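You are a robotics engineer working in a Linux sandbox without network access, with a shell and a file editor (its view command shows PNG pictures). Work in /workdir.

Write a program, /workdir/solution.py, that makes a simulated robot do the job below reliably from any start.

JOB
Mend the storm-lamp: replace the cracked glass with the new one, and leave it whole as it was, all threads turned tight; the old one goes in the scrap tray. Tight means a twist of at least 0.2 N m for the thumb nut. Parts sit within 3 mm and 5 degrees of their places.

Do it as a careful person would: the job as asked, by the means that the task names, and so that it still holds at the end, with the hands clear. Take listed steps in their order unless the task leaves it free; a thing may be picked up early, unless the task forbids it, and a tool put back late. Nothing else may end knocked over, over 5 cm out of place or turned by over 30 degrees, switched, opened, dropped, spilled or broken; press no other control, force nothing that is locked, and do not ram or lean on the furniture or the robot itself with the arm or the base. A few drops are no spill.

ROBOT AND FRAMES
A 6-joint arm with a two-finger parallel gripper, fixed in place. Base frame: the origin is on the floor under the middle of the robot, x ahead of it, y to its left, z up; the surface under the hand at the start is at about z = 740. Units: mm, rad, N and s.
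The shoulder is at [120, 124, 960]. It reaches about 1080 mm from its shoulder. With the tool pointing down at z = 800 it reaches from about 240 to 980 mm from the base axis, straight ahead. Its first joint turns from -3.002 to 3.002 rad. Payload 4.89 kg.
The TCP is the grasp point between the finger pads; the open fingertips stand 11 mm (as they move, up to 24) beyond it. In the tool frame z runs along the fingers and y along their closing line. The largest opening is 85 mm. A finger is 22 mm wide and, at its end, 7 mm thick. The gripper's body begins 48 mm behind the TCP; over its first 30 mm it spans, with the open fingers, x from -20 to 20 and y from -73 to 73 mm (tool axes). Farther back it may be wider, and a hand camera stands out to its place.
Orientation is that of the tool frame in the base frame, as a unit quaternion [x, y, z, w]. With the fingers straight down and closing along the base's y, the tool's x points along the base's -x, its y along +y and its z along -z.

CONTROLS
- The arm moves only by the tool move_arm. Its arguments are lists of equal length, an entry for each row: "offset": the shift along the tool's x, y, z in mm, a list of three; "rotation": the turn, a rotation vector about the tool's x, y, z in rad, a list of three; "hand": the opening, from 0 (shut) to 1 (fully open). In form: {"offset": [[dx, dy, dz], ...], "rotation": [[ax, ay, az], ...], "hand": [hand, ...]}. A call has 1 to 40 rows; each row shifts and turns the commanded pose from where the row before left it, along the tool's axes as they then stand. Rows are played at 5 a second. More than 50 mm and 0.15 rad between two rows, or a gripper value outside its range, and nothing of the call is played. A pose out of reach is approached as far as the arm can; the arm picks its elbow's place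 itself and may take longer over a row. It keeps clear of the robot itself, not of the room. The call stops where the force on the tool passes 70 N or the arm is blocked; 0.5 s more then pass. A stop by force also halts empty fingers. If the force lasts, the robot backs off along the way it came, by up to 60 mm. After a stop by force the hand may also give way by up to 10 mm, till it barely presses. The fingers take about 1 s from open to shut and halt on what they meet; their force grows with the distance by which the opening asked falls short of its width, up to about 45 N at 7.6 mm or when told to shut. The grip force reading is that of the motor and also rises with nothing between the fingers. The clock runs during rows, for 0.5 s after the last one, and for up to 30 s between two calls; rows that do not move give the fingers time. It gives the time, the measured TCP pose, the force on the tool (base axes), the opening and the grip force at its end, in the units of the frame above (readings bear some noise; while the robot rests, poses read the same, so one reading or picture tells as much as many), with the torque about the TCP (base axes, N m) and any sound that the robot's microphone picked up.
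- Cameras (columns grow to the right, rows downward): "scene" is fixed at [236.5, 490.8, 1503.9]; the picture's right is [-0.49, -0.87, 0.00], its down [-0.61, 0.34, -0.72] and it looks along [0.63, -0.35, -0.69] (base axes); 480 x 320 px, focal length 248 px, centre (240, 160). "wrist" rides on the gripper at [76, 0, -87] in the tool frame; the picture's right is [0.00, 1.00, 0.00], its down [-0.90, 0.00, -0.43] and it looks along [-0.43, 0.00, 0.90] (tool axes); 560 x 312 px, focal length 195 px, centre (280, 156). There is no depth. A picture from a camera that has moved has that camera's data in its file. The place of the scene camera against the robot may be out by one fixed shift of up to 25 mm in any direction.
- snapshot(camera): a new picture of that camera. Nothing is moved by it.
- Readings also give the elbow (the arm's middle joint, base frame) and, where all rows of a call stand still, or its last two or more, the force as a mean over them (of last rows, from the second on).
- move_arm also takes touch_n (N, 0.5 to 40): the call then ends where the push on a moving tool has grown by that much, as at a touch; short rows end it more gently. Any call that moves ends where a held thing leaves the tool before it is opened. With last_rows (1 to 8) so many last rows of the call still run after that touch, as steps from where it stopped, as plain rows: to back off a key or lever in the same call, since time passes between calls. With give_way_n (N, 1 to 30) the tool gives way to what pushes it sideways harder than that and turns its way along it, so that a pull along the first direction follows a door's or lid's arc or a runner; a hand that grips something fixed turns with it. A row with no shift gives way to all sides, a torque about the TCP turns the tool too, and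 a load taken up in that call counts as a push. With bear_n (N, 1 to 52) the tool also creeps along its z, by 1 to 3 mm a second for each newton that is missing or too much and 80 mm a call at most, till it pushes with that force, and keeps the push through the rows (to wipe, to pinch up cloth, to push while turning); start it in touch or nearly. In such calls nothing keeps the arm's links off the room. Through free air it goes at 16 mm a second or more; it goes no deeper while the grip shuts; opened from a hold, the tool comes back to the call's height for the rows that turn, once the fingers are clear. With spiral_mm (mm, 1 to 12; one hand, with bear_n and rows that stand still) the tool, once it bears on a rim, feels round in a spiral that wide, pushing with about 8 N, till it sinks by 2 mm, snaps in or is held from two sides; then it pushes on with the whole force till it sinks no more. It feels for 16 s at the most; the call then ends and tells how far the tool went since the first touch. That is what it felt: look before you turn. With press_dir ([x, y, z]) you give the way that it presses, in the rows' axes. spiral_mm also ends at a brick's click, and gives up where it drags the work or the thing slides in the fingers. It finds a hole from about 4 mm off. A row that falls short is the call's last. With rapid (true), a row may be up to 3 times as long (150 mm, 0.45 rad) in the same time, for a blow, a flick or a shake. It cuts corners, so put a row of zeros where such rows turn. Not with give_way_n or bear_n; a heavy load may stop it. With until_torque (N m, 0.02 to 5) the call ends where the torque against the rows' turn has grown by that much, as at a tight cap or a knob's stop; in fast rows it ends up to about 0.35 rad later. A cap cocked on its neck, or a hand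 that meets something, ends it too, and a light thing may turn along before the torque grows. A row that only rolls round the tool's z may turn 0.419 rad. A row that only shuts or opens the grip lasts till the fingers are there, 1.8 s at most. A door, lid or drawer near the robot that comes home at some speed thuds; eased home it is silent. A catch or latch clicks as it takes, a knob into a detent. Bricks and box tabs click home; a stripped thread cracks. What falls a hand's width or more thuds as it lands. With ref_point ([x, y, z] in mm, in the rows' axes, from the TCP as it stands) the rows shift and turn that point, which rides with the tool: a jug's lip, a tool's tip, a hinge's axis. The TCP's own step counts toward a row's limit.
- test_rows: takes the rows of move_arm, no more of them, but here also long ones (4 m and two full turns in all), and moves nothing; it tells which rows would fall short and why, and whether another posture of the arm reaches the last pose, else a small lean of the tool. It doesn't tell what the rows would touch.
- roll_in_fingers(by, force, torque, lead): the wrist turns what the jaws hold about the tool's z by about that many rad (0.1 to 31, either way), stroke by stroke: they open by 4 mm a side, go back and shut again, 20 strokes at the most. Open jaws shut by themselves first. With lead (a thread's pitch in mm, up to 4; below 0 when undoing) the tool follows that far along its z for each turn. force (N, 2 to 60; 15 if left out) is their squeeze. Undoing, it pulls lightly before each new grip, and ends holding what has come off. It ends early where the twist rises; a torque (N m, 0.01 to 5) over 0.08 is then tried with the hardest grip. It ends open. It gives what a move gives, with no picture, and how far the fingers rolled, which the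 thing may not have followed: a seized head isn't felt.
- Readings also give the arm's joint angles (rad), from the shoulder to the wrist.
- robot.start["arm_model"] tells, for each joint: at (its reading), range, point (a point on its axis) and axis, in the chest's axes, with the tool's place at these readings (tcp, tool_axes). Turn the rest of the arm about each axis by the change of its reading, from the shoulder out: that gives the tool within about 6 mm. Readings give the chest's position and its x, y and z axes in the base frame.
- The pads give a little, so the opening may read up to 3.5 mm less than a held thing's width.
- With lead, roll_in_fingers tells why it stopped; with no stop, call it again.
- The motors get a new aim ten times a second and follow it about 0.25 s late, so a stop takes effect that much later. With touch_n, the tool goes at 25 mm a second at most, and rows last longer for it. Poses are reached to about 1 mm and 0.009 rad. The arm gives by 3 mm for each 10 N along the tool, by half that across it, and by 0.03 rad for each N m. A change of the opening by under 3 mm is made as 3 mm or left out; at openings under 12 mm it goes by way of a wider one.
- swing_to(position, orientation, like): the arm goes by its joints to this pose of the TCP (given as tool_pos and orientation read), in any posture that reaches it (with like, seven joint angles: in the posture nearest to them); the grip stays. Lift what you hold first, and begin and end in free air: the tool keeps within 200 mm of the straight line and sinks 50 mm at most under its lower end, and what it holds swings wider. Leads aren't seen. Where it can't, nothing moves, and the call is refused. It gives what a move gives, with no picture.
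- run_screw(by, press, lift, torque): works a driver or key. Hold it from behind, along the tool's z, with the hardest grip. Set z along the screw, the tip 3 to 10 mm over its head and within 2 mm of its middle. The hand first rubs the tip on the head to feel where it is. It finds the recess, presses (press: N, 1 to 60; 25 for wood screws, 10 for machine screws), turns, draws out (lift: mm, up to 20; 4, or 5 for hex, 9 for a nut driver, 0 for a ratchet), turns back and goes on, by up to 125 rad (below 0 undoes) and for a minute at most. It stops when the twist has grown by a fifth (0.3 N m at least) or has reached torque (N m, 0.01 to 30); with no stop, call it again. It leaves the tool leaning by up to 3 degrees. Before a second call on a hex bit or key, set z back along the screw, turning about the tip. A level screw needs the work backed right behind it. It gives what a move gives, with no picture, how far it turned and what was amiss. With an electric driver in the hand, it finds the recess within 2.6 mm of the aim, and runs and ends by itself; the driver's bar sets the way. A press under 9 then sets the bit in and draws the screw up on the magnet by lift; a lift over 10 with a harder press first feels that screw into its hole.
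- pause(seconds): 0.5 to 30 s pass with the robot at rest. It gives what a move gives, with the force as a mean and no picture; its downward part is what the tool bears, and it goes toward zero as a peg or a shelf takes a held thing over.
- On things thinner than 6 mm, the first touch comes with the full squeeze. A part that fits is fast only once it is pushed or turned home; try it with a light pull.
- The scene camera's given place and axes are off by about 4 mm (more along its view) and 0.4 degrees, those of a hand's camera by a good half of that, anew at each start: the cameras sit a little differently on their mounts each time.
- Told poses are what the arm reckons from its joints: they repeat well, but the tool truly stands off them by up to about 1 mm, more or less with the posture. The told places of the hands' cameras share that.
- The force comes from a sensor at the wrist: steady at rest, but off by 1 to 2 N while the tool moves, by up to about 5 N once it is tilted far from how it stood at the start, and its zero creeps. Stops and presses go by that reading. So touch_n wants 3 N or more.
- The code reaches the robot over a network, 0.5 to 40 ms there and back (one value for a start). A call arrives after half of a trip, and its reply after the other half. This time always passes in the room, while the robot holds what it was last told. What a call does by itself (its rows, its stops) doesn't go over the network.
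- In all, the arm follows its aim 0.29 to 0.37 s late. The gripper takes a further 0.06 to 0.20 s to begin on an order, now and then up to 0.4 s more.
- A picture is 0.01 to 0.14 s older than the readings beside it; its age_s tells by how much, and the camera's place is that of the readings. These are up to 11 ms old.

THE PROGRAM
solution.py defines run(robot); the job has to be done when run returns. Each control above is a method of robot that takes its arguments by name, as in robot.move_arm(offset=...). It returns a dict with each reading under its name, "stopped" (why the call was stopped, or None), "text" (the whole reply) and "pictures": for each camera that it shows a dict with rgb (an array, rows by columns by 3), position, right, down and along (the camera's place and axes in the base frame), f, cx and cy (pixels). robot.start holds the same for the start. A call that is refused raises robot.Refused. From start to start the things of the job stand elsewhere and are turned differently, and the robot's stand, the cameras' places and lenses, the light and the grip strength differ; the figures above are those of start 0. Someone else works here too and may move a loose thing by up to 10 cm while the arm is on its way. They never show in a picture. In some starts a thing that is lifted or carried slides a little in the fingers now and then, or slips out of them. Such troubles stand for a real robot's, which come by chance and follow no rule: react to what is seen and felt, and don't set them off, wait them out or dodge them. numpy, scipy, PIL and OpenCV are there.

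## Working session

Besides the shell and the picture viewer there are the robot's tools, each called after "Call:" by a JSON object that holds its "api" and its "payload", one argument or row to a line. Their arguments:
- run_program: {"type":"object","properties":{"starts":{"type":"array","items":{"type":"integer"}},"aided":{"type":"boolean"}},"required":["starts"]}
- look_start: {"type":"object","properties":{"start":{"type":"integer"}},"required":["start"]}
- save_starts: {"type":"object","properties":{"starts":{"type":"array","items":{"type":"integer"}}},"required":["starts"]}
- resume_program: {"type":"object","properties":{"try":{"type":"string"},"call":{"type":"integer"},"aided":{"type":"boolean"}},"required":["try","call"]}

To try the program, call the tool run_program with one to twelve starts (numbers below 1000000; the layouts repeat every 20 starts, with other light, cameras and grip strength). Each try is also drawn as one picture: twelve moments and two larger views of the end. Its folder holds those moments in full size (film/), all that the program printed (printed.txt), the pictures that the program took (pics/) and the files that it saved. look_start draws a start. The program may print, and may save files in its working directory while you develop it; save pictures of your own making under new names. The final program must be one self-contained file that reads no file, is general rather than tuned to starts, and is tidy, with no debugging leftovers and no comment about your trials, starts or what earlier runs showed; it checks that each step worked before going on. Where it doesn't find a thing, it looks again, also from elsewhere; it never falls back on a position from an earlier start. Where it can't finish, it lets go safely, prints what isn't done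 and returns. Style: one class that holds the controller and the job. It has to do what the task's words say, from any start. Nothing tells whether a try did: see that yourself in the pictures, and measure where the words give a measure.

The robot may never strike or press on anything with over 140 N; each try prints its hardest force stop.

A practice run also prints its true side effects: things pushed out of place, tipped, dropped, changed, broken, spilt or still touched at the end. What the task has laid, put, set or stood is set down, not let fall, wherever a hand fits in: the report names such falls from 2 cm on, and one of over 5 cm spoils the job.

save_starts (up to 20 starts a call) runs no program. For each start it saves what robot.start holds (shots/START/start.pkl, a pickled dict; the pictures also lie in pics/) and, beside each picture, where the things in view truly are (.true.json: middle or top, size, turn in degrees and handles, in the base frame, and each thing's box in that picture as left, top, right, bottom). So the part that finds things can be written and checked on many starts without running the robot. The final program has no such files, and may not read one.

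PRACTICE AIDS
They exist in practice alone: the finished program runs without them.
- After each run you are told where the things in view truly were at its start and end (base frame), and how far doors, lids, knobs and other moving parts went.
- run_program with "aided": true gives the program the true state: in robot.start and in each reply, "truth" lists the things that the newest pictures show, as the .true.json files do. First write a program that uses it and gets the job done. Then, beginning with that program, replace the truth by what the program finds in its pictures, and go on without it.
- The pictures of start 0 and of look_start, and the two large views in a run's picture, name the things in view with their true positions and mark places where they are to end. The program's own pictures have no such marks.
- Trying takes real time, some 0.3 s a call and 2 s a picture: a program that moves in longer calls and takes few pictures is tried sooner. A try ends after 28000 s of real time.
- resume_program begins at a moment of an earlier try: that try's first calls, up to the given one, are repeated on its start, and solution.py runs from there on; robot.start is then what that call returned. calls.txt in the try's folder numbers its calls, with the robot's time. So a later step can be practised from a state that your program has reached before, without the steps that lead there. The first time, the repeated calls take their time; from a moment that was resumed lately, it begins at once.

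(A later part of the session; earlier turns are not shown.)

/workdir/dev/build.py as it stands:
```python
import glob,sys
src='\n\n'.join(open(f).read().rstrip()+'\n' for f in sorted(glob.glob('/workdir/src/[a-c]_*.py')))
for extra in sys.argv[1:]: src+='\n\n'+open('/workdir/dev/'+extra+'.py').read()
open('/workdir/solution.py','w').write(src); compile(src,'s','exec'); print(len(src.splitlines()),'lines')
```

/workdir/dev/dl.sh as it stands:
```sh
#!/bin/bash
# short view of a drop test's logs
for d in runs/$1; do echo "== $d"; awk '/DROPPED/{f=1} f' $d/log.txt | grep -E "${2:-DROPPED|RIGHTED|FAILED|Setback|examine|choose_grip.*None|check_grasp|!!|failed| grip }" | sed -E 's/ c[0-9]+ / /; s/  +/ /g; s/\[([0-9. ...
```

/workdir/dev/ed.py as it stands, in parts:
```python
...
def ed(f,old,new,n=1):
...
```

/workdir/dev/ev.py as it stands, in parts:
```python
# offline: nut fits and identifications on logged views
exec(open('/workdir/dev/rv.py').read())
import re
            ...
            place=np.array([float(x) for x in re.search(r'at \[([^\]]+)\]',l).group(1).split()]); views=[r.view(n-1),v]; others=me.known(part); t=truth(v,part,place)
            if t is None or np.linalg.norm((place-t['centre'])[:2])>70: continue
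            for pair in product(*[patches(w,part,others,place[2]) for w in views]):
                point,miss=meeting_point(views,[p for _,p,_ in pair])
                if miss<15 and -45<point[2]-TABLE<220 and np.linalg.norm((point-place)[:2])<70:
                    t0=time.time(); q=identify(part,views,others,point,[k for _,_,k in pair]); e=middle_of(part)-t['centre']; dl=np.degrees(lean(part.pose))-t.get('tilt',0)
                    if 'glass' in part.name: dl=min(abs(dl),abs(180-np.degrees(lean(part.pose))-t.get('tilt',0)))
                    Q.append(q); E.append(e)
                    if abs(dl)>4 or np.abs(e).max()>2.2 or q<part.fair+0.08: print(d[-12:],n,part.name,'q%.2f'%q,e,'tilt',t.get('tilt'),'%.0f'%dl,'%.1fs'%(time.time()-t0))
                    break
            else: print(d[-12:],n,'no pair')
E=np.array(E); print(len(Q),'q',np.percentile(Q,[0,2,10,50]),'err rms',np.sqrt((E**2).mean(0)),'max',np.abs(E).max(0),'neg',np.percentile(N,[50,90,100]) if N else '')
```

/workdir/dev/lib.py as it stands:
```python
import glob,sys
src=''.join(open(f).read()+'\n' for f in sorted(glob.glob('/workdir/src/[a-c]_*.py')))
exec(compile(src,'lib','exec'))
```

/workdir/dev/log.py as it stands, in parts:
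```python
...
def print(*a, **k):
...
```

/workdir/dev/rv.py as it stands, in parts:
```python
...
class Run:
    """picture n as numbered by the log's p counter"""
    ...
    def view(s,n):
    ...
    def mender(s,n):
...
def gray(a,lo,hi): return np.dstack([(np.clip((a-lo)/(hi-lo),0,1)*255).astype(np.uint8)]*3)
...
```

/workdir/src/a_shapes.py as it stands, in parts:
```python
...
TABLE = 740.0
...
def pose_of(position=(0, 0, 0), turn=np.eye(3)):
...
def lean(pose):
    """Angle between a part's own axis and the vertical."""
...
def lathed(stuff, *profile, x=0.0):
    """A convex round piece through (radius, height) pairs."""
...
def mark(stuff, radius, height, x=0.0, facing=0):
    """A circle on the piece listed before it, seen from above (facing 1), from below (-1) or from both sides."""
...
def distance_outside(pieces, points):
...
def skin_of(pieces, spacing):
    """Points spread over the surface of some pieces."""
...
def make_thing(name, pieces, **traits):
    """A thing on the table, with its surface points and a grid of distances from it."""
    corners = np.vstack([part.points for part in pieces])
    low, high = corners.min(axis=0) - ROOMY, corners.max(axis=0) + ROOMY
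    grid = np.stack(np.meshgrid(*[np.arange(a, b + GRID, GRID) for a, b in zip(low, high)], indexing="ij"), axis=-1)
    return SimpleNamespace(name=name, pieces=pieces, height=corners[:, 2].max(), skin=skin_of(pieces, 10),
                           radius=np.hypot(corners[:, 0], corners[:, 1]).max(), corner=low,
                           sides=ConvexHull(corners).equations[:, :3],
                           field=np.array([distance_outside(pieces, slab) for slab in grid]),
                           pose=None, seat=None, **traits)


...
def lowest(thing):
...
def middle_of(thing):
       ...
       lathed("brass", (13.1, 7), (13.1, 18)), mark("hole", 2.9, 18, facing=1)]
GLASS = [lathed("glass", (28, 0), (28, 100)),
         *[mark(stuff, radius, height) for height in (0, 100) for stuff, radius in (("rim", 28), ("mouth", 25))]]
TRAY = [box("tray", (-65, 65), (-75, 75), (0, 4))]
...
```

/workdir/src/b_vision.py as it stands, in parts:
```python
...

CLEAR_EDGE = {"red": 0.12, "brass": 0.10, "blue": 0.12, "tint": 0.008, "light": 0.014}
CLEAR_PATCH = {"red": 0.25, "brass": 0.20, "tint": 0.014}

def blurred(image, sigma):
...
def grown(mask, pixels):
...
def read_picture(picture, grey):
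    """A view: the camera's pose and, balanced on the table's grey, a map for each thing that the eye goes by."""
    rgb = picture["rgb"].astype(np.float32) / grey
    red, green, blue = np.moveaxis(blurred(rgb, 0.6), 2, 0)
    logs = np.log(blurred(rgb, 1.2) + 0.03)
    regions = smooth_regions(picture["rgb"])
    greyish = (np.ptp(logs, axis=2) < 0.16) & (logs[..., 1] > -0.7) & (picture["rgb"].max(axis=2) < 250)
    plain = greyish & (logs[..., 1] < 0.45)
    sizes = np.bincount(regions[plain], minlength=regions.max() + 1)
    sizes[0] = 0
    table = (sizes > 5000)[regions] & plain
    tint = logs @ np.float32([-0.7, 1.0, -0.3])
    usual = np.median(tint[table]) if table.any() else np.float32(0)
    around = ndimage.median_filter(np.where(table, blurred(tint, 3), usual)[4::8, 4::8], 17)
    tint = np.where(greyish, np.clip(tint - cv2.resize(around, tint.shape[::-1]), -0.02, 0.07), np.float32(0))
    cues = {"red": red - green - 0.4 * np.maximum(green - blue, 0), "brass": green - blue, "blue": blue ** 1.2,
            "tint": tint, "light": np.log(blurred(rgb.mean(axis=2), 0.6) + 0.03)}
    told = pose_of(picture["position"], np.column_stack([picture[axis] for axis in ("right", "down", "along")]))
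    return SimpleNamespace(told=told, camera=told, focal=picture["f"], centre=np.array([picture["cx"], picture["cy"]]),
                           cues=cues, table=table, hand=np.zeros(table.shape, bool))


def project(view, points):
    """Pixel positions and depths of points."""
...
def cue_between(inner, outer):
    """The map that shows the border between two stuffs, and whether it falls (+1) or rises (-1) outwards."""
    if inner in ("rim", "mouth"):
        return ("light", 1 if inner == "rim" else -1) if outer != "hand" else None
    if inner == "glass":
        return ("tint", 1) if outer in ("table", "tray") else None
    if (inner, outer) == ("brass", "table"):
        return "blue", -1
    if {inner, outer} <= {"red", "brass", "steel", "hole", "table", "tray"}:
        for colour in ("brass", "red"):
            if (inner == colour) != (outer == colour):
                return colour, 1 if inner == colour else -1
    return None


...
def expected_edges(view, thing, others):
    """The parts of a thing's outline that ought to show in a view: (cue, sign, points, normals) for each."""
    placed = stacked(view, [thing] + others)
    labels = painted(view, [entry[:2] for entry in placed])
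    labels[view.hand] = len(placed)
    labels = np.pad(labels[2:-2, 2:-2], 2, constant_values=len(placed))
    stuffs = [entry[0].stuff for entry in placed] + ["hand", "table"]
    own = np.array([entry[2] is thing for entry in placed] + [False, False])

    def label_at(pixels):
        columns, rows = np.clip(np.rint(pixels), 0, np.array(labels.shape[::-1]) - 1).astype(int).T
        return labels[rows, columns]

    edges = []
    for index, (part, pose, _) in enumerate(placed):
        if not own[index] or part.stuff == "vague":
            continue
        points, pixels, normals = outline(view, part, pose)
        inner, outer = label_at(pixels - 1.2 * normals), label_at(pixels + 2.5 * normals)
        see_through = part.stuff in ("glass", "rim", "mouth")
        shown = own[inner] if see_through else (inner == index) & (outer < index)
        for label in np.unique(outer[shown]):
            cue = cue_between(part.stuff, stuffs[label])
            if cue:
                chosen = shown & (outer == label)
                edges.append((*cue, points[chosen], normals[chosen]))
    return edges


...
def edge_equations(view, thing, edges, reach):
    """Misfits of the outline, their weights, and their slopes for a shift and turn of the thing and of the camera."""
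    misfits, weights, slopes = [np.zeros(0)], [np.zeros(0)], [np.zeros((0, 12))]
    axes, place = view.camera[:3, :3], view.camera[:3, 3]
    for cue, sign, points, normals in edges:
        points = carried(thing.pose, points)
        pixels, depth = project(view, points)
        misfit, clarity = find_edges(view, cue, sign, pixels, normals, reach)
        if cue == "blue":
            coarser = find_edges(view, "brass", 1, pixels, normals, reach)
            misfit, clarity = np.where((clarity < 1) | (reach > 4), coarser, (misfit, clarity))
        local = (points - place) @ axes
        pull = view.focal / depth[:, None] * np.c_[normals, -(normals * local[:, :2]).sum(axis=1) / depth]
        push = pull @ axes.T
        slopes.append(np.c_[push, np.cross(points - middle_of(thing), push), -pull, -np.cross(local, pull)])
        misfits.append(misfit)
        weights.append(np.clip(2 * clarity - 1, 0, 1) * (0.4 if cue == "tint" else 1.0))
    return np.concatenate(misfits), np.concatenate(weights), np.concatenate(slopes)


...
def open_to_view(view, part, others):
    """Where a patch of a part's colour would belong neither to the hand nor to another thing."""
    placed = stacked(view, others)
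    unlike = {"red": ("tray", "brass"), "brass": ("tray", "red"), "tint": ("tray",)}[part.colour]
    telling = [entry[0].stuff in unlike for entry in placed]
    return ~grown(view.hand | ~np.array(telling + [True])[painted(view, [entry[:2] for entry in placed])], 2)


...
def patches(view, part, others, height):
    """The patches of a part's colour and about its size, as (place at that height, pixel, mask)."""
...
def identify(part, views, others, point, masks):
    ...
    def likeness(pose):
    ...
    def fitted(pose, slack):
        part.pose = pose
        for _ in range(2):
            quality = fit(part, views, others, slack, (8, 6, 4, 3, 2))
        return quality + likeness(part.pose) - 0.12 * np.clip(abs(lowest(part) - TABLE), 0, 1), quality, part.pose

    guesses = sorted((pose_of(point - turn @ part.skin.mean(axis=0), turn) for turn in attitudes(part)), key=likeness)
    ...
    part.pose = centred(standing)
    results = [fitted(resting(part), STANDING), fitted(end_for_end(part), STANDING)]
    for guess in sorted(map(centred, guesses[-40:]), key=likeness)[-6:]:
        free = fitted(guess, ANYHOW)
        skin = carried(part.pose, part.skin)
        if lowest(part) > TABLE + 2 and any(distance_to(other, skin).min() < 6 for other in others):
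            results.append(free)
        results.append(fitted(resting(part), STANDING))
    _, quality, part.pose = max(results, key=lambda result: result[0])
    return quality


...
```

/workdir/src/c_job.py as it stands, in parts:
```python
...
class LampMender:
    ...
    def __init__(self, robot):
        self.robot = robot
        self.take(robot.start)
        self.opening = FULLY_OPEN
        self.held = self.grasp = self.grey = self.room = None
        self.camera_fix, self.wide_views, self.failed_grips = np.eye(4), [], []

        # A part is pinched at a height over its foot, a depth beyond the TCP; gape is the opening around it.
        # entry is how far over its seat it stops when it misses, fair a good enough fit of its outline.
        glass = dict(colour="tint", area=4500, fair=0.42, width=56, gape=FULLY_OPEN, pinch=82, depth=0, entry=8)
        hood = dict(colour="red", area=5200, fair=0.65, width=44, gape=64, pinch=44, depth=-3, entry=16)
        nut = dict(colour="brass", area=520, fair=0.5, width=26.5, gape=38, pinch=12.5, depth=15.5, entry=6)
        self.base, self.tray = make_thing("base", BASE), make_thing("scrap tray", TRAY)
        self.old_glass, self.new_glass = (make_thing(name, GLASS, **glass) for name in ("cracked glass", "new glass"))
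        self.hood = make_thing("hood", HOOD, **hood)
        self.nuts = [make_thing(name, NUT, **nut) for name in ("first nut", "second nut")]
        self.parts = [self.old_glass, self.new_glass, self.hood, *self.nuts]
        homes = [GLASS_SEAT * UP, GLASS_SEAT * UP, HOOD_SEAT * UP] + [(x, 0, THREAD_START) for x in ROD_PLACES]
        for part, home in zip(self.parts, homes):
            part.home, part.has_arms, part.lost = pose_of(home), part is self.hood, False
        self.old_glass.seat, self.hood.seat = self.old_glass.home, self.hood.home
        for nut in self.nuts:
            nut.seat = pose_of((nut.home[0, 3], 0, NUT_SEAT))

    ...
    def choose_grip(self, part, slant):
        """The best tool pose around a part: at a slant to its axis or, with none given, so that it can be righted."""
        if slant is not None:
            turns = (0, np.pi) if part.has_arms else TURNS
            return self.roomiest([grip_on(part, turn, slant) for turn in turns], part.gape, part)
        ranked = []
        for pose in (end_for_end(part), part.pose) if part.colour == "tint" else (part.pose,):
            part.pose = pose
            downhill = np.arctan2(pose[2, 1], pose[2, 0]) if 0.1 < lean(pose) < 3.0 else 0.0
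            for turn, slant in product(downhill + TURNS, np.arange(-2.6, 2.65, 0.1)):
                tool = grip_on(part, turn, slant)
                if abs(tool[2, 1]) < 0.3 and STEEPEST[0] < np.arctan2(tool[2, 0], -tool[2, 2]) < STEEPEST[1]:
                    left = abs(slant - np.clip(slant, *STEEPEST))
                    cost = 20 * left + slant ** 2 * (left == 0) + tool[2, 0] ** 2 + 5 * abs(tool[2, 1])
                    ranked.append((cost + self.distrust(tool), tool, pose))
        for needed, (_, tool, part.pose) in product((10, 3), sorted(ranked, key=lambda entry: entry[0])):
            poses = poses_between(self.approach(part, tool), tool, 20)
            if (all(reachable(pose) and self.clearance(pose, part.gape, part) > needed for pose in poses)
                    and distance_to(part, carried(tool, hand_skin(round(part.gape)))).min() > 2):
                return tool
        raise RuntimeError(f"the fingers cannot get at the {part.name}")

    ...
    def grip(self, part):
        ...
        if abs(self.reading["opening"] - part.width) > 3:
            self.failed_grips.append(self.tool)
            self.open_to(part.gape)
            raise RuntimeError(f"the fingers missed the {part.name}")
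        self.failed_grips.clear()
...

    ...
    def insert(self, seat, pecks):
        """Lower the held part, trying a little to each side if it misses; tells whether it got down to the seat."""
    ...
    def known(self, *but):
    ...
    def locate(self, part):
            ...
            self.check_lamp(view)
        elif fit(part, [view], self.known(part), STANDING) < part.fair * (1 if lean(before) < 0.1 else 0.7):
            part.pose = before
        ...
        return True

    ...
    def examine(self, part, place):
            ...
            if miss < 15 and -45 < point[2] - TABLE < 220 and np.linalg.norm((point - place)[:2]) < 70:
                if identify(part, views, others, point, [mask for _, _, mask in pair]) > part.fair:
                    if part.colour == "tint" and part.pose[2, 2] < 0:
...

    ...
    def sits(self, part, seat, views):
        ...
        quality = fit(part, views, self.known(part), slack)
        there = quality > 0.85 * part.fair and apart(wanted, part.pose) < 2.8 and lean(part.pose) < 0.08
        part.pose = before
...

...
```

Call:
{"api": "run_program", "payload": {
  "starts": [17,18,19],
  "aided": true
}}

```text
start 17: the program ran to its end; ended at 631 s after 336 calls; force stops 0; side effects: none; picture: runs/021_start17/film.png
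truly, at the start (base frame, mm): new glass middle [565.0, 222.0, 790.0], turned -50.0 degrees; storm-lamp hood middle [600.0, 410.0, 899.0], turned -90.0 degrees; thumb nut middle [600.0, 470.0, 893.0], turned -90.0 degrees; thumb nut middle [600.0, 350.0, 893.0], turned -90.0 degrees; cracked glass middle [600.0, 410.0, 830.0], turned -90.0 degrees; scrap tray top [574.0, 618.0, 744.0], turned -121.0 degrees; storm-lamp base middle [600.0, 410.0, 818.0], turned -90.0 degrees; scrap tray middle [574.0, 618.0, 755.0], turned -121.0 degrees
truly, at the end (base frame, mm): new glass middle [565.0, 222.0, 790.0], turned -50.0 degrees; storm-lamp hood middle [531.0, 65.0, 765.0], turned 173.0 degrees; thumb nut middle [450.0, 415.0, 749.0], turned -50.0 degrees; thumb nut middle [495.0, 300.0, 749.0], turned -104.0 degrees; cracked glass middle [715.0, 618.0, 768.0], turned 134.0 degrees; scrap tray top [574.0, 618.0, 744.0], turned -121.0 degrees; scrap tray middle [574.0, 618.0, 755.0], turned -121.0 degrees; storm-lamp base middle [600.0, 410.0, 818.0], turned -90.0 degrees
Setback (right the cracked glass): the cracked glass is nowhere in sight.
Setback (right the cracked glass): the cracked glass is nowhere in sight.
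Setback (right the cracked glass): the cracked glass is nowhere in sight.
Setback (right the cracked glass): the cracked glass is nowhere in sight.
Setback (right the cracked glass): the cracked glass is nowhere in sight.
Setback (right the cracked glass): the cracked glass is nowhere in sight.

start 18: the program ran to its end; ended at 630 s after 335 calls; force stops 0; side effects: none; picture: runs/021_start18/film.png
truly, at the start (base frame, mm): new glass middle [628.0, 35.0, 790.0], turned 142.0 degrees; storm-lamp hood middle [600.0, 210.0, 899.0], turned -90.0 degrees; thumb nut middle [600.0, 270.0, 893.0], turned -90.0 degrees; thumb nut middle [600.0, 150.0, 893.0], turned -90.0 degrees; cracked glass middle [600.0, 210.0, 830.0], turned -90.0 degrees; scrap tray top [715.0, 525.0, 744.0], turned -59.0 degrees; storm-lamp base middle [600.0, 210.0, 818.0], turned -90.0 degrees
truly, at the end (base frame, mm): new glass middle [628.0, 35.0, 790.0], turned 142.0 degrees; storm-lamp hood middle [511.0, 400.0, 765.0], turned -113.0 degrees; thumb nut middle [459.0, 264.0, 749.0], turned -96.0 degrees; thumb nut middle [535.0, 74.0, 749.0], turned -107.0 degrees; cracked glass middle [354.0, 45.0, 768.0], turned -44.0 degrees; scrap tray top [715.0, 525.0, 744.0], turned -59.0 degrees; scrap tray middle [715.0, 525.0, 755.0], turned -59.0 degrees; storm-lamp base middle [600.0, 210.0, 818.0], turned -90.0 degrees
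Setback (right the cracked glass): the cracked glass is nowhere in sight.
Setback (right the cracked glass): the cracked glass is nowhere in sight.
Setback (right the cracked glass): the cracked glass is nowhere in sight.
Setback (right the cracked glass): the cracked glass is nowhere in sight.
Setback (right the cracked glass): the cracked glass is nowhere in sight.
Setback (right the cracked glass): the cracked glass is nowhere in sight.

start 19: the program ran to its end; ended at 651 s after 342 calls; force stops 0; side effects: none; picture: runs/021_start19/film.png
truly, at the start (base frame, mm): new glass middle [533.0, -275.0, 790.0], turned 96.0 degrees; storm-lamp hood middle [600.0, 10.0, 899.0], turned -90.0 degrees; thumb nut middle [600.0, 70.0, 893.0], turned -90.0 degrees; thumb nut middle [600.0, -50.0, 893.0], turned -90.0 degrees; cracked glass middle [600.0, 10.0, 830.0], turned -90.0 degrees; scrap tray top [569.0, 264.0, 744.0], turned -124.0 degrees; storm-lamp base middle [600.0, 10.0, 818.0], turned -90.0 degrees; leaflet middle [798.0, -163.0, 873.0], turned -91.0 degrees
truly, at the end (base frame, mm): new glass middle [533.0, -275.0, 790.0], turned 96.0 degrees; storm-lamp hood middle [431.0, -51.0, 765.0], turned -162.0 degrees; thumb nut middle [484.0, 111.0, 749.0], turned -106.0 degrees; thumb nut middle [525.0, -120.0, 749.0], turned -109.0 degrees; cracked glass middle [397.0, 32.0, 768.0], turned -51.0 degrees; scrap tray top [569.0, 264.0, 744.0], turned -124.0 degrees; scrap tray middle [569.0, 264.0, 755.0], turned -124.0 degrees
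Setback (right the cracked glass): the cracked glass is nowhere in sight.
Setback (right the cracked glass): the cracked glass is nowhere in sight.
Setback (right the cracked glass): the cracked glass is nowhere in sight.
Setback (right the cracked glass): the cracked glass is nowhere in sight.
Setback (right the cracked glass): the cracked glass is nowhere in sight.
Setback (right the cracked glass): the cracked glass is nowhere in sight.
```

```bash
cd /workdir && dev/dl.sh '021*' 'DROPPED|RIGHTED|FAILED|Setback|examine|sits|choose_grip.*None|!!|failed'
```

```text
== runs/021_start17
 317 p34 DROPPED cracked glass [592.1 407.2] 85 0.1
 325 p36 sits cracked glass False (2.0 -0.8 33.3 h-0.0 l0.0) err[-122.8 -211. 110. ] y134.0 t90 [0.29]
 333 p39 examine cracked glass False at [668.6 578.9 790. ] (668.6 578.9 740.0 h0.0 l0.0) err[-46.4 -39.1 22. ] y134.0 t90 
 342 p41 examine cracked glass False at [717.8 629.5 790. ] (717.8 629.5 740.0 h0.0 l0.0) err[ 2.8 11.5 22. ] y134.0 t90 [..0.23, 0.23]
Setback (right the cracked glass): the cracked glass is nowhere in sight.
 373 p49 sits cracked glass False (0.6 -0.0 34.0 h-0.0 l0.0) err[-122.8 -211. 22. ] y134.0 t90 [0.3]
 385 p52 examine cracked glass False at [668.9 578.6 790. ] (668.9 578.6 740.0 h0.0 l0.0) err[-46.1 -39.4 22. ] y134.0 t90 
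 394 p54 examine cracked glass False at [717.7 629.5 790. ] (717.7 629.5 740.0 h0.0 l0.0) err[ 2.7 11.5 22. ] y134.0 t90 [..0.22, 0.23]
Setback (right the cracked glass): the cracked glass is nowhere in sight.
 426 p62 sits cracked glass False (3.6 -1.6 33.3 h-0.0 l0.0) err[-122.8 -211. 22. ] y134.0 t90 [0.34]
 438 p65 examine cracked glass False at [667.6 580.4 790. ] (667.6 580.4 740.0 h0.0 l0.0) err[-47.4 -37.6 22. ] y134.0 t90 
 447 p67 examine cracked glass False at [716.7 629.1 790. ] (716.7 629.1 740.0 h0.0 l0.0) err[ 1.7 11.1 22. ] y134.0 t90 [..0.23, 0.22]
Setback (right the cracked glass): the cracked glass is nowhere in sight.
 479 p75 sits cracked glass False (2.0 -0.4 32.7 h-0.0 l0.0) err[-122.8 -211. 22. ] y134.0 t90 [0.35]
 491 p78 examine cracked glass False at [666.9 580. 790. ] (666.9 580.0 740.0 h0.0 l0.0) err[-48.1 -38. 22. ] y134.0 t90 
 500 p80 examine cracked glass False at [717.5 631. 790. ] (717.5 631.0 740.0 h0.0 l0.0) err[ 2.5 13. 22. ] y134.0 t90 [..0.2, 0.2]
Setback (right the cracked glass): the cracked glass is nowhere in sight.
 532 p88 sits cracked glass False (-2.0 0.9 33.6 h-0.0 l0.0) err[-122.8 -211. 22. ] y134.0 t90 [0.33]
 544 p91 examine cracked glass False at [668.6 579.2 790. ] (668.6 579.2 740.0 h0.0 l0.0) err[-46.4 -38.8 22. ] y134.0 t90 
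 553 p93 examine cracked glass False at [715.7 628.1 790. ] (715.7 628.1 740.0 h0.0 l0.0) err[ 0.7 10.1 22. ] y134.0 t90 [..0.18, 0.19]
Setback (right the cracked glass): the cracked glass is nowhere in sight.
 585 p101 sits cracked glass False (-1.2 0.2 33.9 h0.0 l0.0) err[-122.8 -211. 22. ] y134.0 t90 [0.3]
 597 p104 examine cracked glass False at [668.4 580.4 790. ] (668.4 580.4 740.0 h0.0 l0.0) err[-46.6 -37.6 22. ] y134.0 t90 
 606 p106 examine cracked glass False at [717.4 629.8 790. ] (717.4 629.8 740.0 h0.0 l0.0) err[ 2.4 11.8 22. ] y134.0 t90 [..0.22, 0.24]
Setback (right the cracked glass): the cracked glass is nowhere in sight.
 631 p113 FAILED cracked glass (592.2 407.0 740.0 h0.0 l0.0) err[-122.8 -211. 22. ] y134.0 t90
== runs/021_start18
 316 p34 DROPPED cracked glass [608.2 218.7] 85 0.1
 323 p36 sits cracked glass False (-0.3 0.7 30.2 h-0.0 l0.0) err[118.2 72.7 88.2] y73.0 t180 [0.35]
 336 p39 examine cracked glass True at [466.7 130.6 790. ] (489.5 146.3 740.0 h126.5 l0.0) err[-0.5 0.3 -0. ] y73.0 t180 [..0.6, 0.59]
 336 p40 RIGHTED cracked glass (489.5 146.3 740.0 h126.5 l0.0) err[-0.5 0.3 -0. ] y73.0 t180
 356 p42 DROPPED cracked glass 0.85 10
 368 p45 examine cracked glass False at [350.1 27.8 790. ] (350.1 27.8 740.0 h0.0 l0.0) err[ -3.9 -17.2 22. ] y-44.0 t90 [..0.24, 0.25]
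 389 p50 examine cracked glass False at [388.5 93.5 790. ] (388.5 93.5 740.0 h0.0 l0.0) err[34.5 48.5 22. ] y-44.0 t90 
Setback (right the cracked glass): the cracked glass is nowhere in sight.
 414 p56 examine cracked glass False at [349.7 26.9 790. ] (349.7 26.9 740.0 h0.0 l0.0) err[ -4.3 -18.1 22. ] y-44.0 t90 [..0.23, 0.22]
 436 p61 examine cracked glass False at [386.1 95.8 790. ] (386.1 95.8 740.0 h0.0 l0.0) err[32.1 50.8 22. ] y-44.0 t90 
Setback (right the cracked glass): the cracked glass is nowhere in sight.
 460 p67 examine cracked glass False at [350. 27.1 790. ] (350.0 27.1 740.0 h0.0 l0.0) err[ -4. -17.9 22. ] y-44.0 t90 [..0.23, 0.23]
 481 p72 examine cracked glass False at [387.4 93.8 790. ] (387.4 93.8 740.0 h0.0 l0.0) err[33.4 48.8 22. ] y-44.0 t90 
Setback (right the cracked glass): the cracked glass is nowhere in sight.
 506 p78 examine cracked glass False at [349.8 28. 790. ] (349.8 28.0 740.0 h0.0 l0.0) err[ -4.2 -17. 22. ] y-44.0 t90 [..0.26, 0.26]
 527 p83 examine cracked glass False at [388.7 93.3 790. ] (388.7 93.3 740.0 h0.0 l0.0) err[34.7 48.3 22. ] y-44.0 t90 
Setback (right the cracked glass): the cracked glass is nowhere in sight.
 552 p89 examine cracked glass False at [350.3 27.5 790. ] (350.3 27.5 740.0 h0.0 l0.0) err[ -3.7 -17.5 22. ] y-44.0 t90 [..0.25, 0.25]
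 573 p94 examine cracked glass False at [389. 94.9 790. ] (389.0 94.9 740.0 h0.0 l0.0) err[35. 49.9 22. ] y-44.0 t90 
Setback (right the cracked glass): the cracked glass is nowhere in sight.
 597 p100 examine cracked glass False at [350.6 27.2 790. ] (350.6 27.2 740.0 h0.0 l0.0) err[ -3.4 -17.8 22. ] y-44.0 t90 [..0.25, 0.25]
 618 p105 examine cracked glass False at [388.3 93.1 790. ] (388.3 93.1 740.0 h0.0 l0.0) err[34.3 48.1 22. ] y-44.0 t90 
Setback (right the cracked glass): the cracked glass is nowhere in sight.
 630 p109 FAILED cracked glass (507.0 -61.6 740.0 h0.0 l0.0) err[ 153. -106.6 22. ] y-44.0 t90
== runs/021_start19
 320 p34 DROPPED cracked glass [610.6 0.1] 85 0.1
 328 p36 sits cracked glass False (-1.3 2.2 32.9 h0.0 l0.0) err[213.2 -32. 109.1] y-51.0 t90 [0.29]
 342 p40 examine cracked glass False at [387.2 21.2 790. ] (387.2 21.2 740.0 h0.0 l0.0) err[ -9.8 -10.8 22. ] y-51.0 t90 [..0.26, 0.28]
 365 p46 examine cracked glass False at [529.7 178.5 790. ] (529.7 178.5 740.0 h0.0 l0.0) err[132.7 146.5 22. ] y-51.0 t90 
Setback (right the cracked glass): the cracked glass is nowhere in sight.
 380 p49 sits cracked glass False (2.0 -2.8 32.6 h-0.0 l0.0) err[213.2 -32. 22. ] y-51.0 t90 [0.29]
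 396 p53 examine cracked glass False at [386.9 20.2 790. ] (386.9 20.2 740.0 h0.0 l0.0) err[-10.1 -11.8 22. ] y-51.0 t90 [..0.23, 0.25]
 413 p57 examine cracked glass False at [436.1 77.3 790. ] (436.1 77.3 740.0 h0.0 l0.0) err[39.1 45.3 22. ] y-51.0 t90 
Setback (right the cracked glass): the cracked glass is nowhere in sight.
 434 p62 sits cracked glass False (2.3 -1.6 33.1 h-0.0 l0.0) err[213.2 -32. 22. ] y-51.0 t90 [0.28]
 449 p66 examine cracked glass False at [387.2 21.3 790. ] (387.2 21.3 740.0 h0.0 l0.0) err[ -9.8 -10.7 22. ] y-51.0 t90 [..0.32, 0.29]
 472 p72 examine cracked glass False at [533.7 175.3 790. ] (533.7 175.3 740.0 h0.0 l0.0) err[136.7 143.3 22. ] y-51.0 t90 
Setback (right the cracked glass): the cracked glass is nowhere in sight.
 488 p75 sits cracked glass False (2.7 -3.0 33.4 h0.0 l0.0) err[213.2 -32. 22. ] y-51.0 t90 [0.31]
 503 p79 examine cracked glass False at [386.9 21.5 790. ] (386.9 21.5 740.0 h0.0 l0.0) err[-10.1 -10.5 22. ] y-51.0 t90 [..0.29, 0.28]
 525 p85 examine cracked glass False at [529.5 178.6 790. ] (529.5 178.6 740.0 h0.0 l0.0) err[132.5 146.6 22. ] y-51.0 t90 
 537 p88 examine cracked glass False at [451.4 62. 790. ] (451.4 62.0 740.0 h0.0 l0.0) err[54.4 30. 22. ] y-51.0 t90 
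Setback (right the cracked glass): the cracked glass is nowhere in sight.
 548 p90 sits cracked glass False (1.8 -2.3 31.6 h-0.0 l0.0) err[213.2 -32. 22. ] y-51.0 t90 [0.28]
 562 p94 examine cracked glass False at [386.9 21.4 790. ] (386.9 21.4 740.0 h0.0 l0.0) err[-10.1 -10.6 22. ] y-51.0 t90 [..0.24, 0.25]
 575 p97 examine cracked glass False at [510.9 174.5 790. ] (510.9 174.5 740.0 h0.0 l0.0) err[113.9 142.5 22. ] y-51.0 t90 
 597 p103 examine cracked glass False at [451.9 64.1 790. ] (451.9 64.1 740.0 h0.0 l0.0) err[54.9 32.1 22. ] y-51.0 t90 
Setback (right the cracked glass): the cracked glass is nowhere in sight.
 609 p105 sits cracked glass False (2.0 -3.6 36.1 h-0.0 l0.0) err[213.2 -32. 22. ] y-51.0 t90 [0.28]
 623 p109 examine cracked glass False at [387.5 21.5 790. ] (387.5 21.5 740.0 h0.0 l0.0) err[ -9.5 -10.5 22. ] y-51.0 t90 [..0.29, 0.28]
 636 p112 examine cracked glass False at [518.9 169.9 790. ] (518.9 169.9 740.0 h0.0 l0.0) err[121.9 137.9 22. ] y-51.0 t90 
Setback (right the cracked glass): the cracked glass is nowhere in sight.
 651 p117 FAILED cracked glass (610.2 0.0 740.0 h0.0 l0.0) err[213.2 -32. 22. ] y-51.0 t90
```

```bash
cd /workdir && cat > /tmp/a.py <<'E'
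exec(open('/workdir/dev/rv.py').read())
cols=[]
for run,ns in (('021_start17',(40,41)),('021_start18',(44,45)),('021_start19',(39,40))):
  r=Run(run)
  for n in ns:
    m=r.mender(n); v=r.view(n); part=m.old_glass; t=[t for t in v.truth if 'cracked' in t['name']][0]; c=np.array(t['centre'])
    px=project(v,c)[0].astype(int); x,y=max(px[0]-62,0),max(px[1]-62,0); im=v.rgb.copy()
    for p in patches(v,part,m.known(part),790): im[p[2]&~ndimage.binary_erosion(p[2])]=(0,255,0)
    cols.append(np.vstack([cv2.resize(a[y:y+124,x:x+124],(200,200),interpolation=cv2.INTER_CUBIC) for a in (v.rgb,gray(v.cues['tint'],-0.02,0.06),im)]))
Image.fromarray(np.hstack(cols)).save('/tmp/o.png')
E
python /tmp/a.py
```

```text
(no output)
```

View /tmp/o.png

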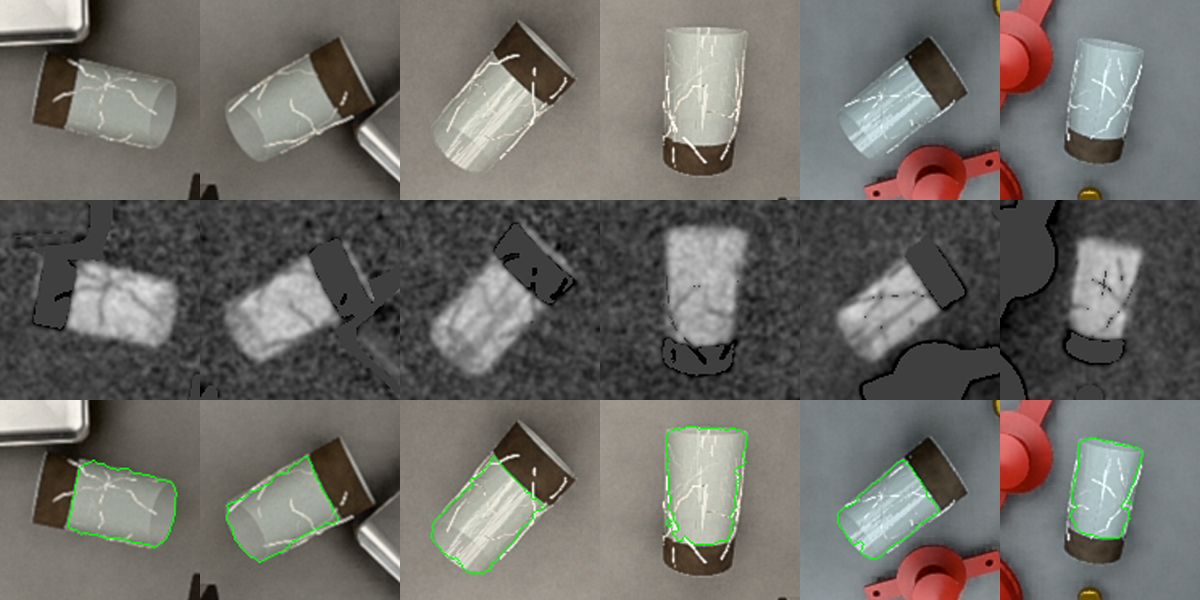

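```bash
cd /workdir && cat > /tmp/e.py <<'E'
import sys; sys.path.insert(0,'dev')
from ed import *
ed(B,'''CLEAR_EDGE = {"red": 0.12, "brass": 0.10, "blue": 0.12, "tint": 0.008, "light": 0.014}
CLEAR_PATCH = {"red": 0.25, "brass": 0.20, "tint": 0.014}''','''CLEAR_EDGE = {"red": 0.12, "brass": 0.10, "blue": 0.12, "tint": 0.008, "sooty": 0.008, "light": 0.014}
CLEAR_PATCH = {"red": 0.25, "brass": 0.20, "tint": 0.014, "sooty": 0.014}''')
ed(B,'''    cues = {"red": red - green - 0.4 * np.maximum(green - blue, 0), "brass": green - blue, "blue": blue ** 1.2,
            "tint": tint, "light": np.log(blurred(rgb.mean(axis=2), 0.6) + 0.03)}''','''    soot = ((abs(logs[..., 1] + 1) < 0.65) & (abs(logs[..., 0] - logs[..., 2] - 0.45) < 0.3)
            & grown(ndimage.binary_opening(tint > 0.02, iterations=3), 32))
    cues = {"red": red - green - 0.4 * np.maximum(green - blue, 0), "brass": green - blue, "blue": blue ** 1.2,
            "tint": tint, "sooty": np.maximum(tint, 0.06 * blurred(soot.astype(np.float32), 1.2) - 0.02),
            "light": np.log(blurred(rgb.mean(axis=2), 0.6) + 0.03)}''')
ed(B,'''    if inner == "glass":
        return ("tint", 1) if''','''    if inner in ("tint", "sooty"):
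        return (inner, 1) if''')
ed(B,'see_through = part.stuff in ("glass", "rim", "mouth")','see_through = part.stuff in ("tint", "sooty", "rim", "mouth")')
ed(B,'(0.4 if cue == "tint" else 1.0)','(0.4 if cue in ("tint", "sooty") else 1.0)')
ed(B,'''{"red": ("tray", "brass"), "brass": ("tray", "red"), "tint": ("tray",)}[part.colour]''','''("tray", {"red": "brass", "brass": "red"}.get(part.colour))''')
ed(A,'''GLASS = [lathed("glass", (28, 0), (28, 100)),
         *[mark(stuff, radius, height) for height in (0, 100) for stuff, radius in (("rim", 28), ("mouth", 25))]]''',
'''RIMS = [mark(stuff, radius, height) for height in (0, 100) for stuff, radius in (("rim", 28), ("mouth", 25))]
NEW_GLASS, OLD_GLASS = ([lathed(stuff, (28, 0), (28, 100)), *RIMS] for stuff in ("tint", "sooty"))''')
ed(C,'glass = dict(colour="tint", area=4500','glass = dict(area=4500')
ed(C,'dict(colour="red", area','dict(area'); ed(C,'dict(colour="brass", area','dict(area')
ed(C,'''        self.old_glass, self.new_glass = (make_thing(name, GLASS, **glass) for name in ("cracked glass", "new glass"))
''','''        self.old_glass = make_thing("cracked glass", OLD_GLASS, **glass)
        self.new_glass = make_thing("new glass", NEW_GLASS, **glass)
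''')
ed(A,'''    return SimpleNamespace(name=name, pieces=pieces, height=corners[:, 2].max(), skin=skin_of(pieces, 10),
                           radius=np.hypot(corners[:, 0], corners[:, 1]).max(), corner=low,
                           sides=ConvexHull(corners).equations[:, :3],
                           field=np.array([distance_outside(pieces, slab) for slab in grid]),
                           pose=None, seat=None, **traits)''','''    return SimpleNamespace(name=name, pieces=pieces, colour=pieces[0].stuff, skin=skin_of(pieces, 10), corner=low,
                           height=corners[:, 2].max(), radius=np.hypot(corners[:, 0], corners[:, 1]).max(),
                           field=np.array([distance_outside(pieces, slab) for slab in grid]),
                           sides=ConvexHull(corners).equations[:, :3], pose=None, seat=None, **traits)''')
ed(C,'part.colour == "tint"','part.is_glass',0)
ed(C,'''            part.home, part.has_arms, part.lost = pose_of(home), part is self.hood, False
''','''            part.home, part.lost = pose_of(home), False
            part.has_arms, part.is_glass = part is self.hood, "glass" in part.name
''')
ed(C,'quality > 0.85 * part.fair and','quality > part.fair and')
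E
python /tmp/e.py; sed -i "s/gray(v.cues\['tint'\]/gray(v.cues['sooty']/" /tmp/a.py; python /tmp/a.py; python dev/ev.py examine '021*' '018*' | cut -c1-120 | tail -12
```

```text
/021_start18 100 cracked glass q0.41 [ 0.18  0.06 -0.06] tilt 90 0 1.5s
/021_start18 105 cracked glass q0.42 [ 0.23  0.23 -0.06] tilt 90 0 1.5s
/021_start19 40 cracked glass q0.43 [-0.96  1.52 -0.06] tilt 90 0 1.6s
/021_start19 53 cracked glass q0.43 [-0.82  1.25 -0.06] tilt 90 0 1.5s
/021_start19 57 cracked glass q0.41 [-0.49  1.32 -0.06] tilt 90 0 1.5s
/021_start19 66 cracked glass q0.41 [-0.37  0.8  -0.06] tilt 90 0 1.6s
/021_start19 79 cracked glass q0.42 [-0.61  1.14 -0.06] tilt 90 0 1.4s
/021_start19 88 cracked glass q0.41 [-0.48  1.03 -0.06] tilt 90 0 1.5s
/021_start19 94 cracked glass q0.44 [-0.21  0.72 -0.06] tilt 90 0 1.5s
/021_start19 103 no pair
/021_start19 109 cracked glass q0.43 [-0.8   1.24 -0.06] tilt 90 0 1.4s
52 q [0.39 0.4  0.41 0.49] err rms [0.42 0.63 0.05] max [1.1  1.52 0.06] neg 
```

View /tmp/o.png

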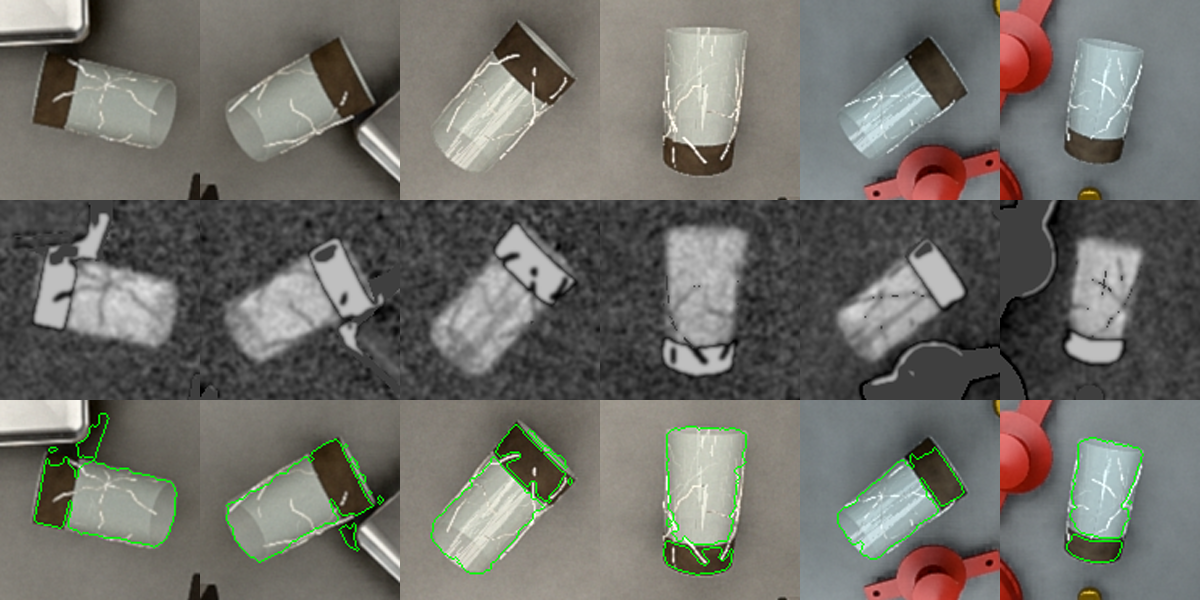

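```bash
cd /workdir && cat > /tmp/e.py <<'E'
import sys; sys.path.insert(0,'dev')
from ed import *
ed(B,'''        return quality + likeness(part.pose) - 0.12 * np.clip(abs(lowest(part) - TABLE), 0, 1), quality, part.pose
''','''        return (quality + likeness(part.pose)) / 2 - 0.06 * (lowest(part) > TABLE + 2), part.pose
''')
ed(B,'''    _, quality, part.pose = max(results, key=lambda result: result[0])
    return quality
''','''    merit, part.pose = max(results, key=lambda result: result[0])
    return merit
''')
ed('dev/ev.py','''            if t is None or np.linalg.norm((place-t['centre'])[:2])>70: continue
''','''            false=t is None or np.linalg.norm((place-t['centre'])[:2])>90
''')
ed('dev/ev.py','''e=middle_of(part)-t['centre']; dl''','''
                    if false: N.append(q); break
                    e=middle_of(part)-t['centre']; dl''')
ed('dev/ev.py',"if abs(dl)>4 or np.abs(e).max()>2.2 or q<part.fair+0.08","if abs(dl)>5 or np.abs(e).max()>2.2 or q<0.58")
ed('dev/ev.py',"            else: print(d[-12:],n,'no pair')\n","")
E
python /tmp/e.py; python dev/ev.py examine '021*' '020*' '019*' '018*' '014*'| cut -c1-120 | tail -12
```

```text
/021_start18 39 cracked glass q0.57 [-0.54  0.33 -0.  ] tilt 180 0 1.6s
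126 q [0.57 0.62 0.64 0.83] err rms [0.57 0.55 0.33] max [1.72 1.52 1.01] neg [0.12 0.27 0.28]
```

```bash
cd /workdir && cat > /tmp/e.py <<'E'
import sys; sys.path.insert(0,'dev')
from ed import *
ed(C,"[mask for _, _, mask in pair]) > part.fair:","[mask for _, _, mask in pair]) > 0.47:")
ed(C,"(1 if lean(before) < 0.1 else 0.7)","(1 if lean(before) < 0.1 else 0.6)")
ed(C,'''            self.failed_grips.append(self.tool)
''','''            self.failed_grips.append(self.tool)
            part.lost = part.seat is None
''')
E
python /tmp/e.py; python dev/build.py log drop drop2 cfg
```

```text
1590 lines
```

Call:
{"api": "run_program", "payload": {
  "starts": [17,18,19],
  "aided": true
}}

```text
start 17: the program ran to its end; ended at 538 s after 304 calls; force stops 0; side effects: none; picture: runs/022_start17/film.png
truly, at the start (base frame, mm): new glass middle [565.0, 222.0, 790.0], turned -50.0 degrees; storm-lamp hood middle [600.0, 410.0, 899.0], turned -90.0 degrees; thumb nut middle [600.0, 470.0, 893.0], turned -90.0 degrees; thumb nut middle [600.0, 350.0, 893.0], turned -90.0 degrees; cracked glass middle [600.0, 410.0, 830.0], turned -90.0 degrees; scrap tray top [574.0, 618.0, 744.0], turned -121.0 degrees; storm-lamp base middle [600.0, 410.0, 818.0], turned -90.0 degrees; scrap tray middle [574.0, 618.0, 755.0], turned -121.0 degrees
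truly, at the end (base frame, mm): new glass middle [565.0, 222.0, 790.0], turned -50.0 degrees; storm-lamp hood middle [531.0, 65.0, 765.0], turned -157.0 degrees; thumb nut middle [450.0, 411.0, 749.0], turned -44.0 degrees; thumb nut middle [496.0, 300.0, 749.0], turned -82.0 degrees; cracked glass middle [567.0, 616.0, 771.0], turned -70.0 degrees; scrap tray top [574.0, 618.0, 744.0], turned -121.0 degrees; scrap tray middle [574.0, 618.0, 755.0], turned -121.0 degrees; storm-lamp base middle [600.0, 410.0, 818.0], turned -90.0 degrees
Setback (right the cracked glass): the cracked glass does not stay in one place.

start 18: the program ran to its end; ended at 548 s after 313 calls; force stops 0; side effects: none; picture: runs/022_start18/film.png
truly, at the start (base frame, mm): new glass middle [628.0, 35.0, 790.0], turned 142.0 degrees; storm-lamp hood middle [600.0, 210.0, 899.0], turned -90.0 degrees; thumb nut middle [600.0, 270.0, 893.0], turned -90.0 degrees; thumb nut middle [600.0, 150.0, 893.0], turned -90.0 degrees; cracked glass middle [600.0, 210.0, 830.0], turned -90.0 degrees; scrap tray top [715.0, 525.0, 744.0], turned -59.0 degrees; storm-lamp base middle [600.0, 210.0, 818.0], turned -90.0 degrees
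truly, at the end (base frame, mm): new glass middle [628.0, 35.0, 790.0], turned 142.0 degrees; storm-lamp hood middle [511.0, 400.0, 765.0], turned -113.0 degrees; thumb nut middle [460.0, 264.0, 749.0], turned -96.0 degrees; thumb nut middle [535.0, 76.0, 749.0], turned -66.0 degrees; cracked glass middle [714.0, 564.0, 772.0], turned -60.0 degrees; scrap tray top [715.0, 525.0, 744.0], turned -59.0 degrees; scrap tray middle [715.0, 525.0, 755.0], turned -59.0 degrees; storm-lamp base middle [600.0, 211.0, 818.0], turned -90.0 degrees
Setback (right the cracked glass): the cracked glass does not stay in one place.

start 19: the program ran to its end; ended at 711 s after 404 calls; force stops 0; side effects: none; picture: runs/022_start19/film.png
truly, at the start (base frame, mm): new glass middle [533.0, -275.0, 790.0], turned 96.0 degrees; storm-lamp hood middle [600.0, 10.0, 899.0], turned -90.0 degrees; thumb nut middle [600.0, 70.0, 893.0], turned -90.0 degrees; thumb nut middle [600.0, -50.0, 893.0], turned -90.0 degrees; cracked glass middle [600.0, 10.0, 830.0], turned -90.0 degrees; scrap tray top [569.0, 264.0, 744.0], turned -124.0 degrees; storm-lamp base middle [600.0, 10.0, 818.0], turned -90.0 degrees; leaflet middle [798.0, -163.0, 873.0], turned -91.0 degrees
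truly, at the end (base frame, mm): new glass middle [533.0, -275.0, 790.0], turned 96.0 degrees; storm-lamp hood middle [425.0, -50.0, 765.0], turned -158.0 degrees; thumb nut middle [491.0, 107.0, 749.0], turned -95.0 degrees; thumb nut middle [525.0, -121.0, 749.0], turned -106.0 degrees; cracked glass middle [580.0, 258.0, 794.0], turned 46.0 degrees; scrap tray top [569.0, 264.0, 744.0], turned -124.0 degrees; scrap tray middle [569.0, 264.0, 755.0], turned -124.0 degrees; storm-lamp base middle [600.0, 10.0, 818.0], turned -90.0 degrees
Setback (right the cracked glass): the cracked glass does not stay in one place.
Setback (scrap): the cracked glass is nowhere in sight.
Setback (scrap): the cracked glass is nowhere in sight.
```

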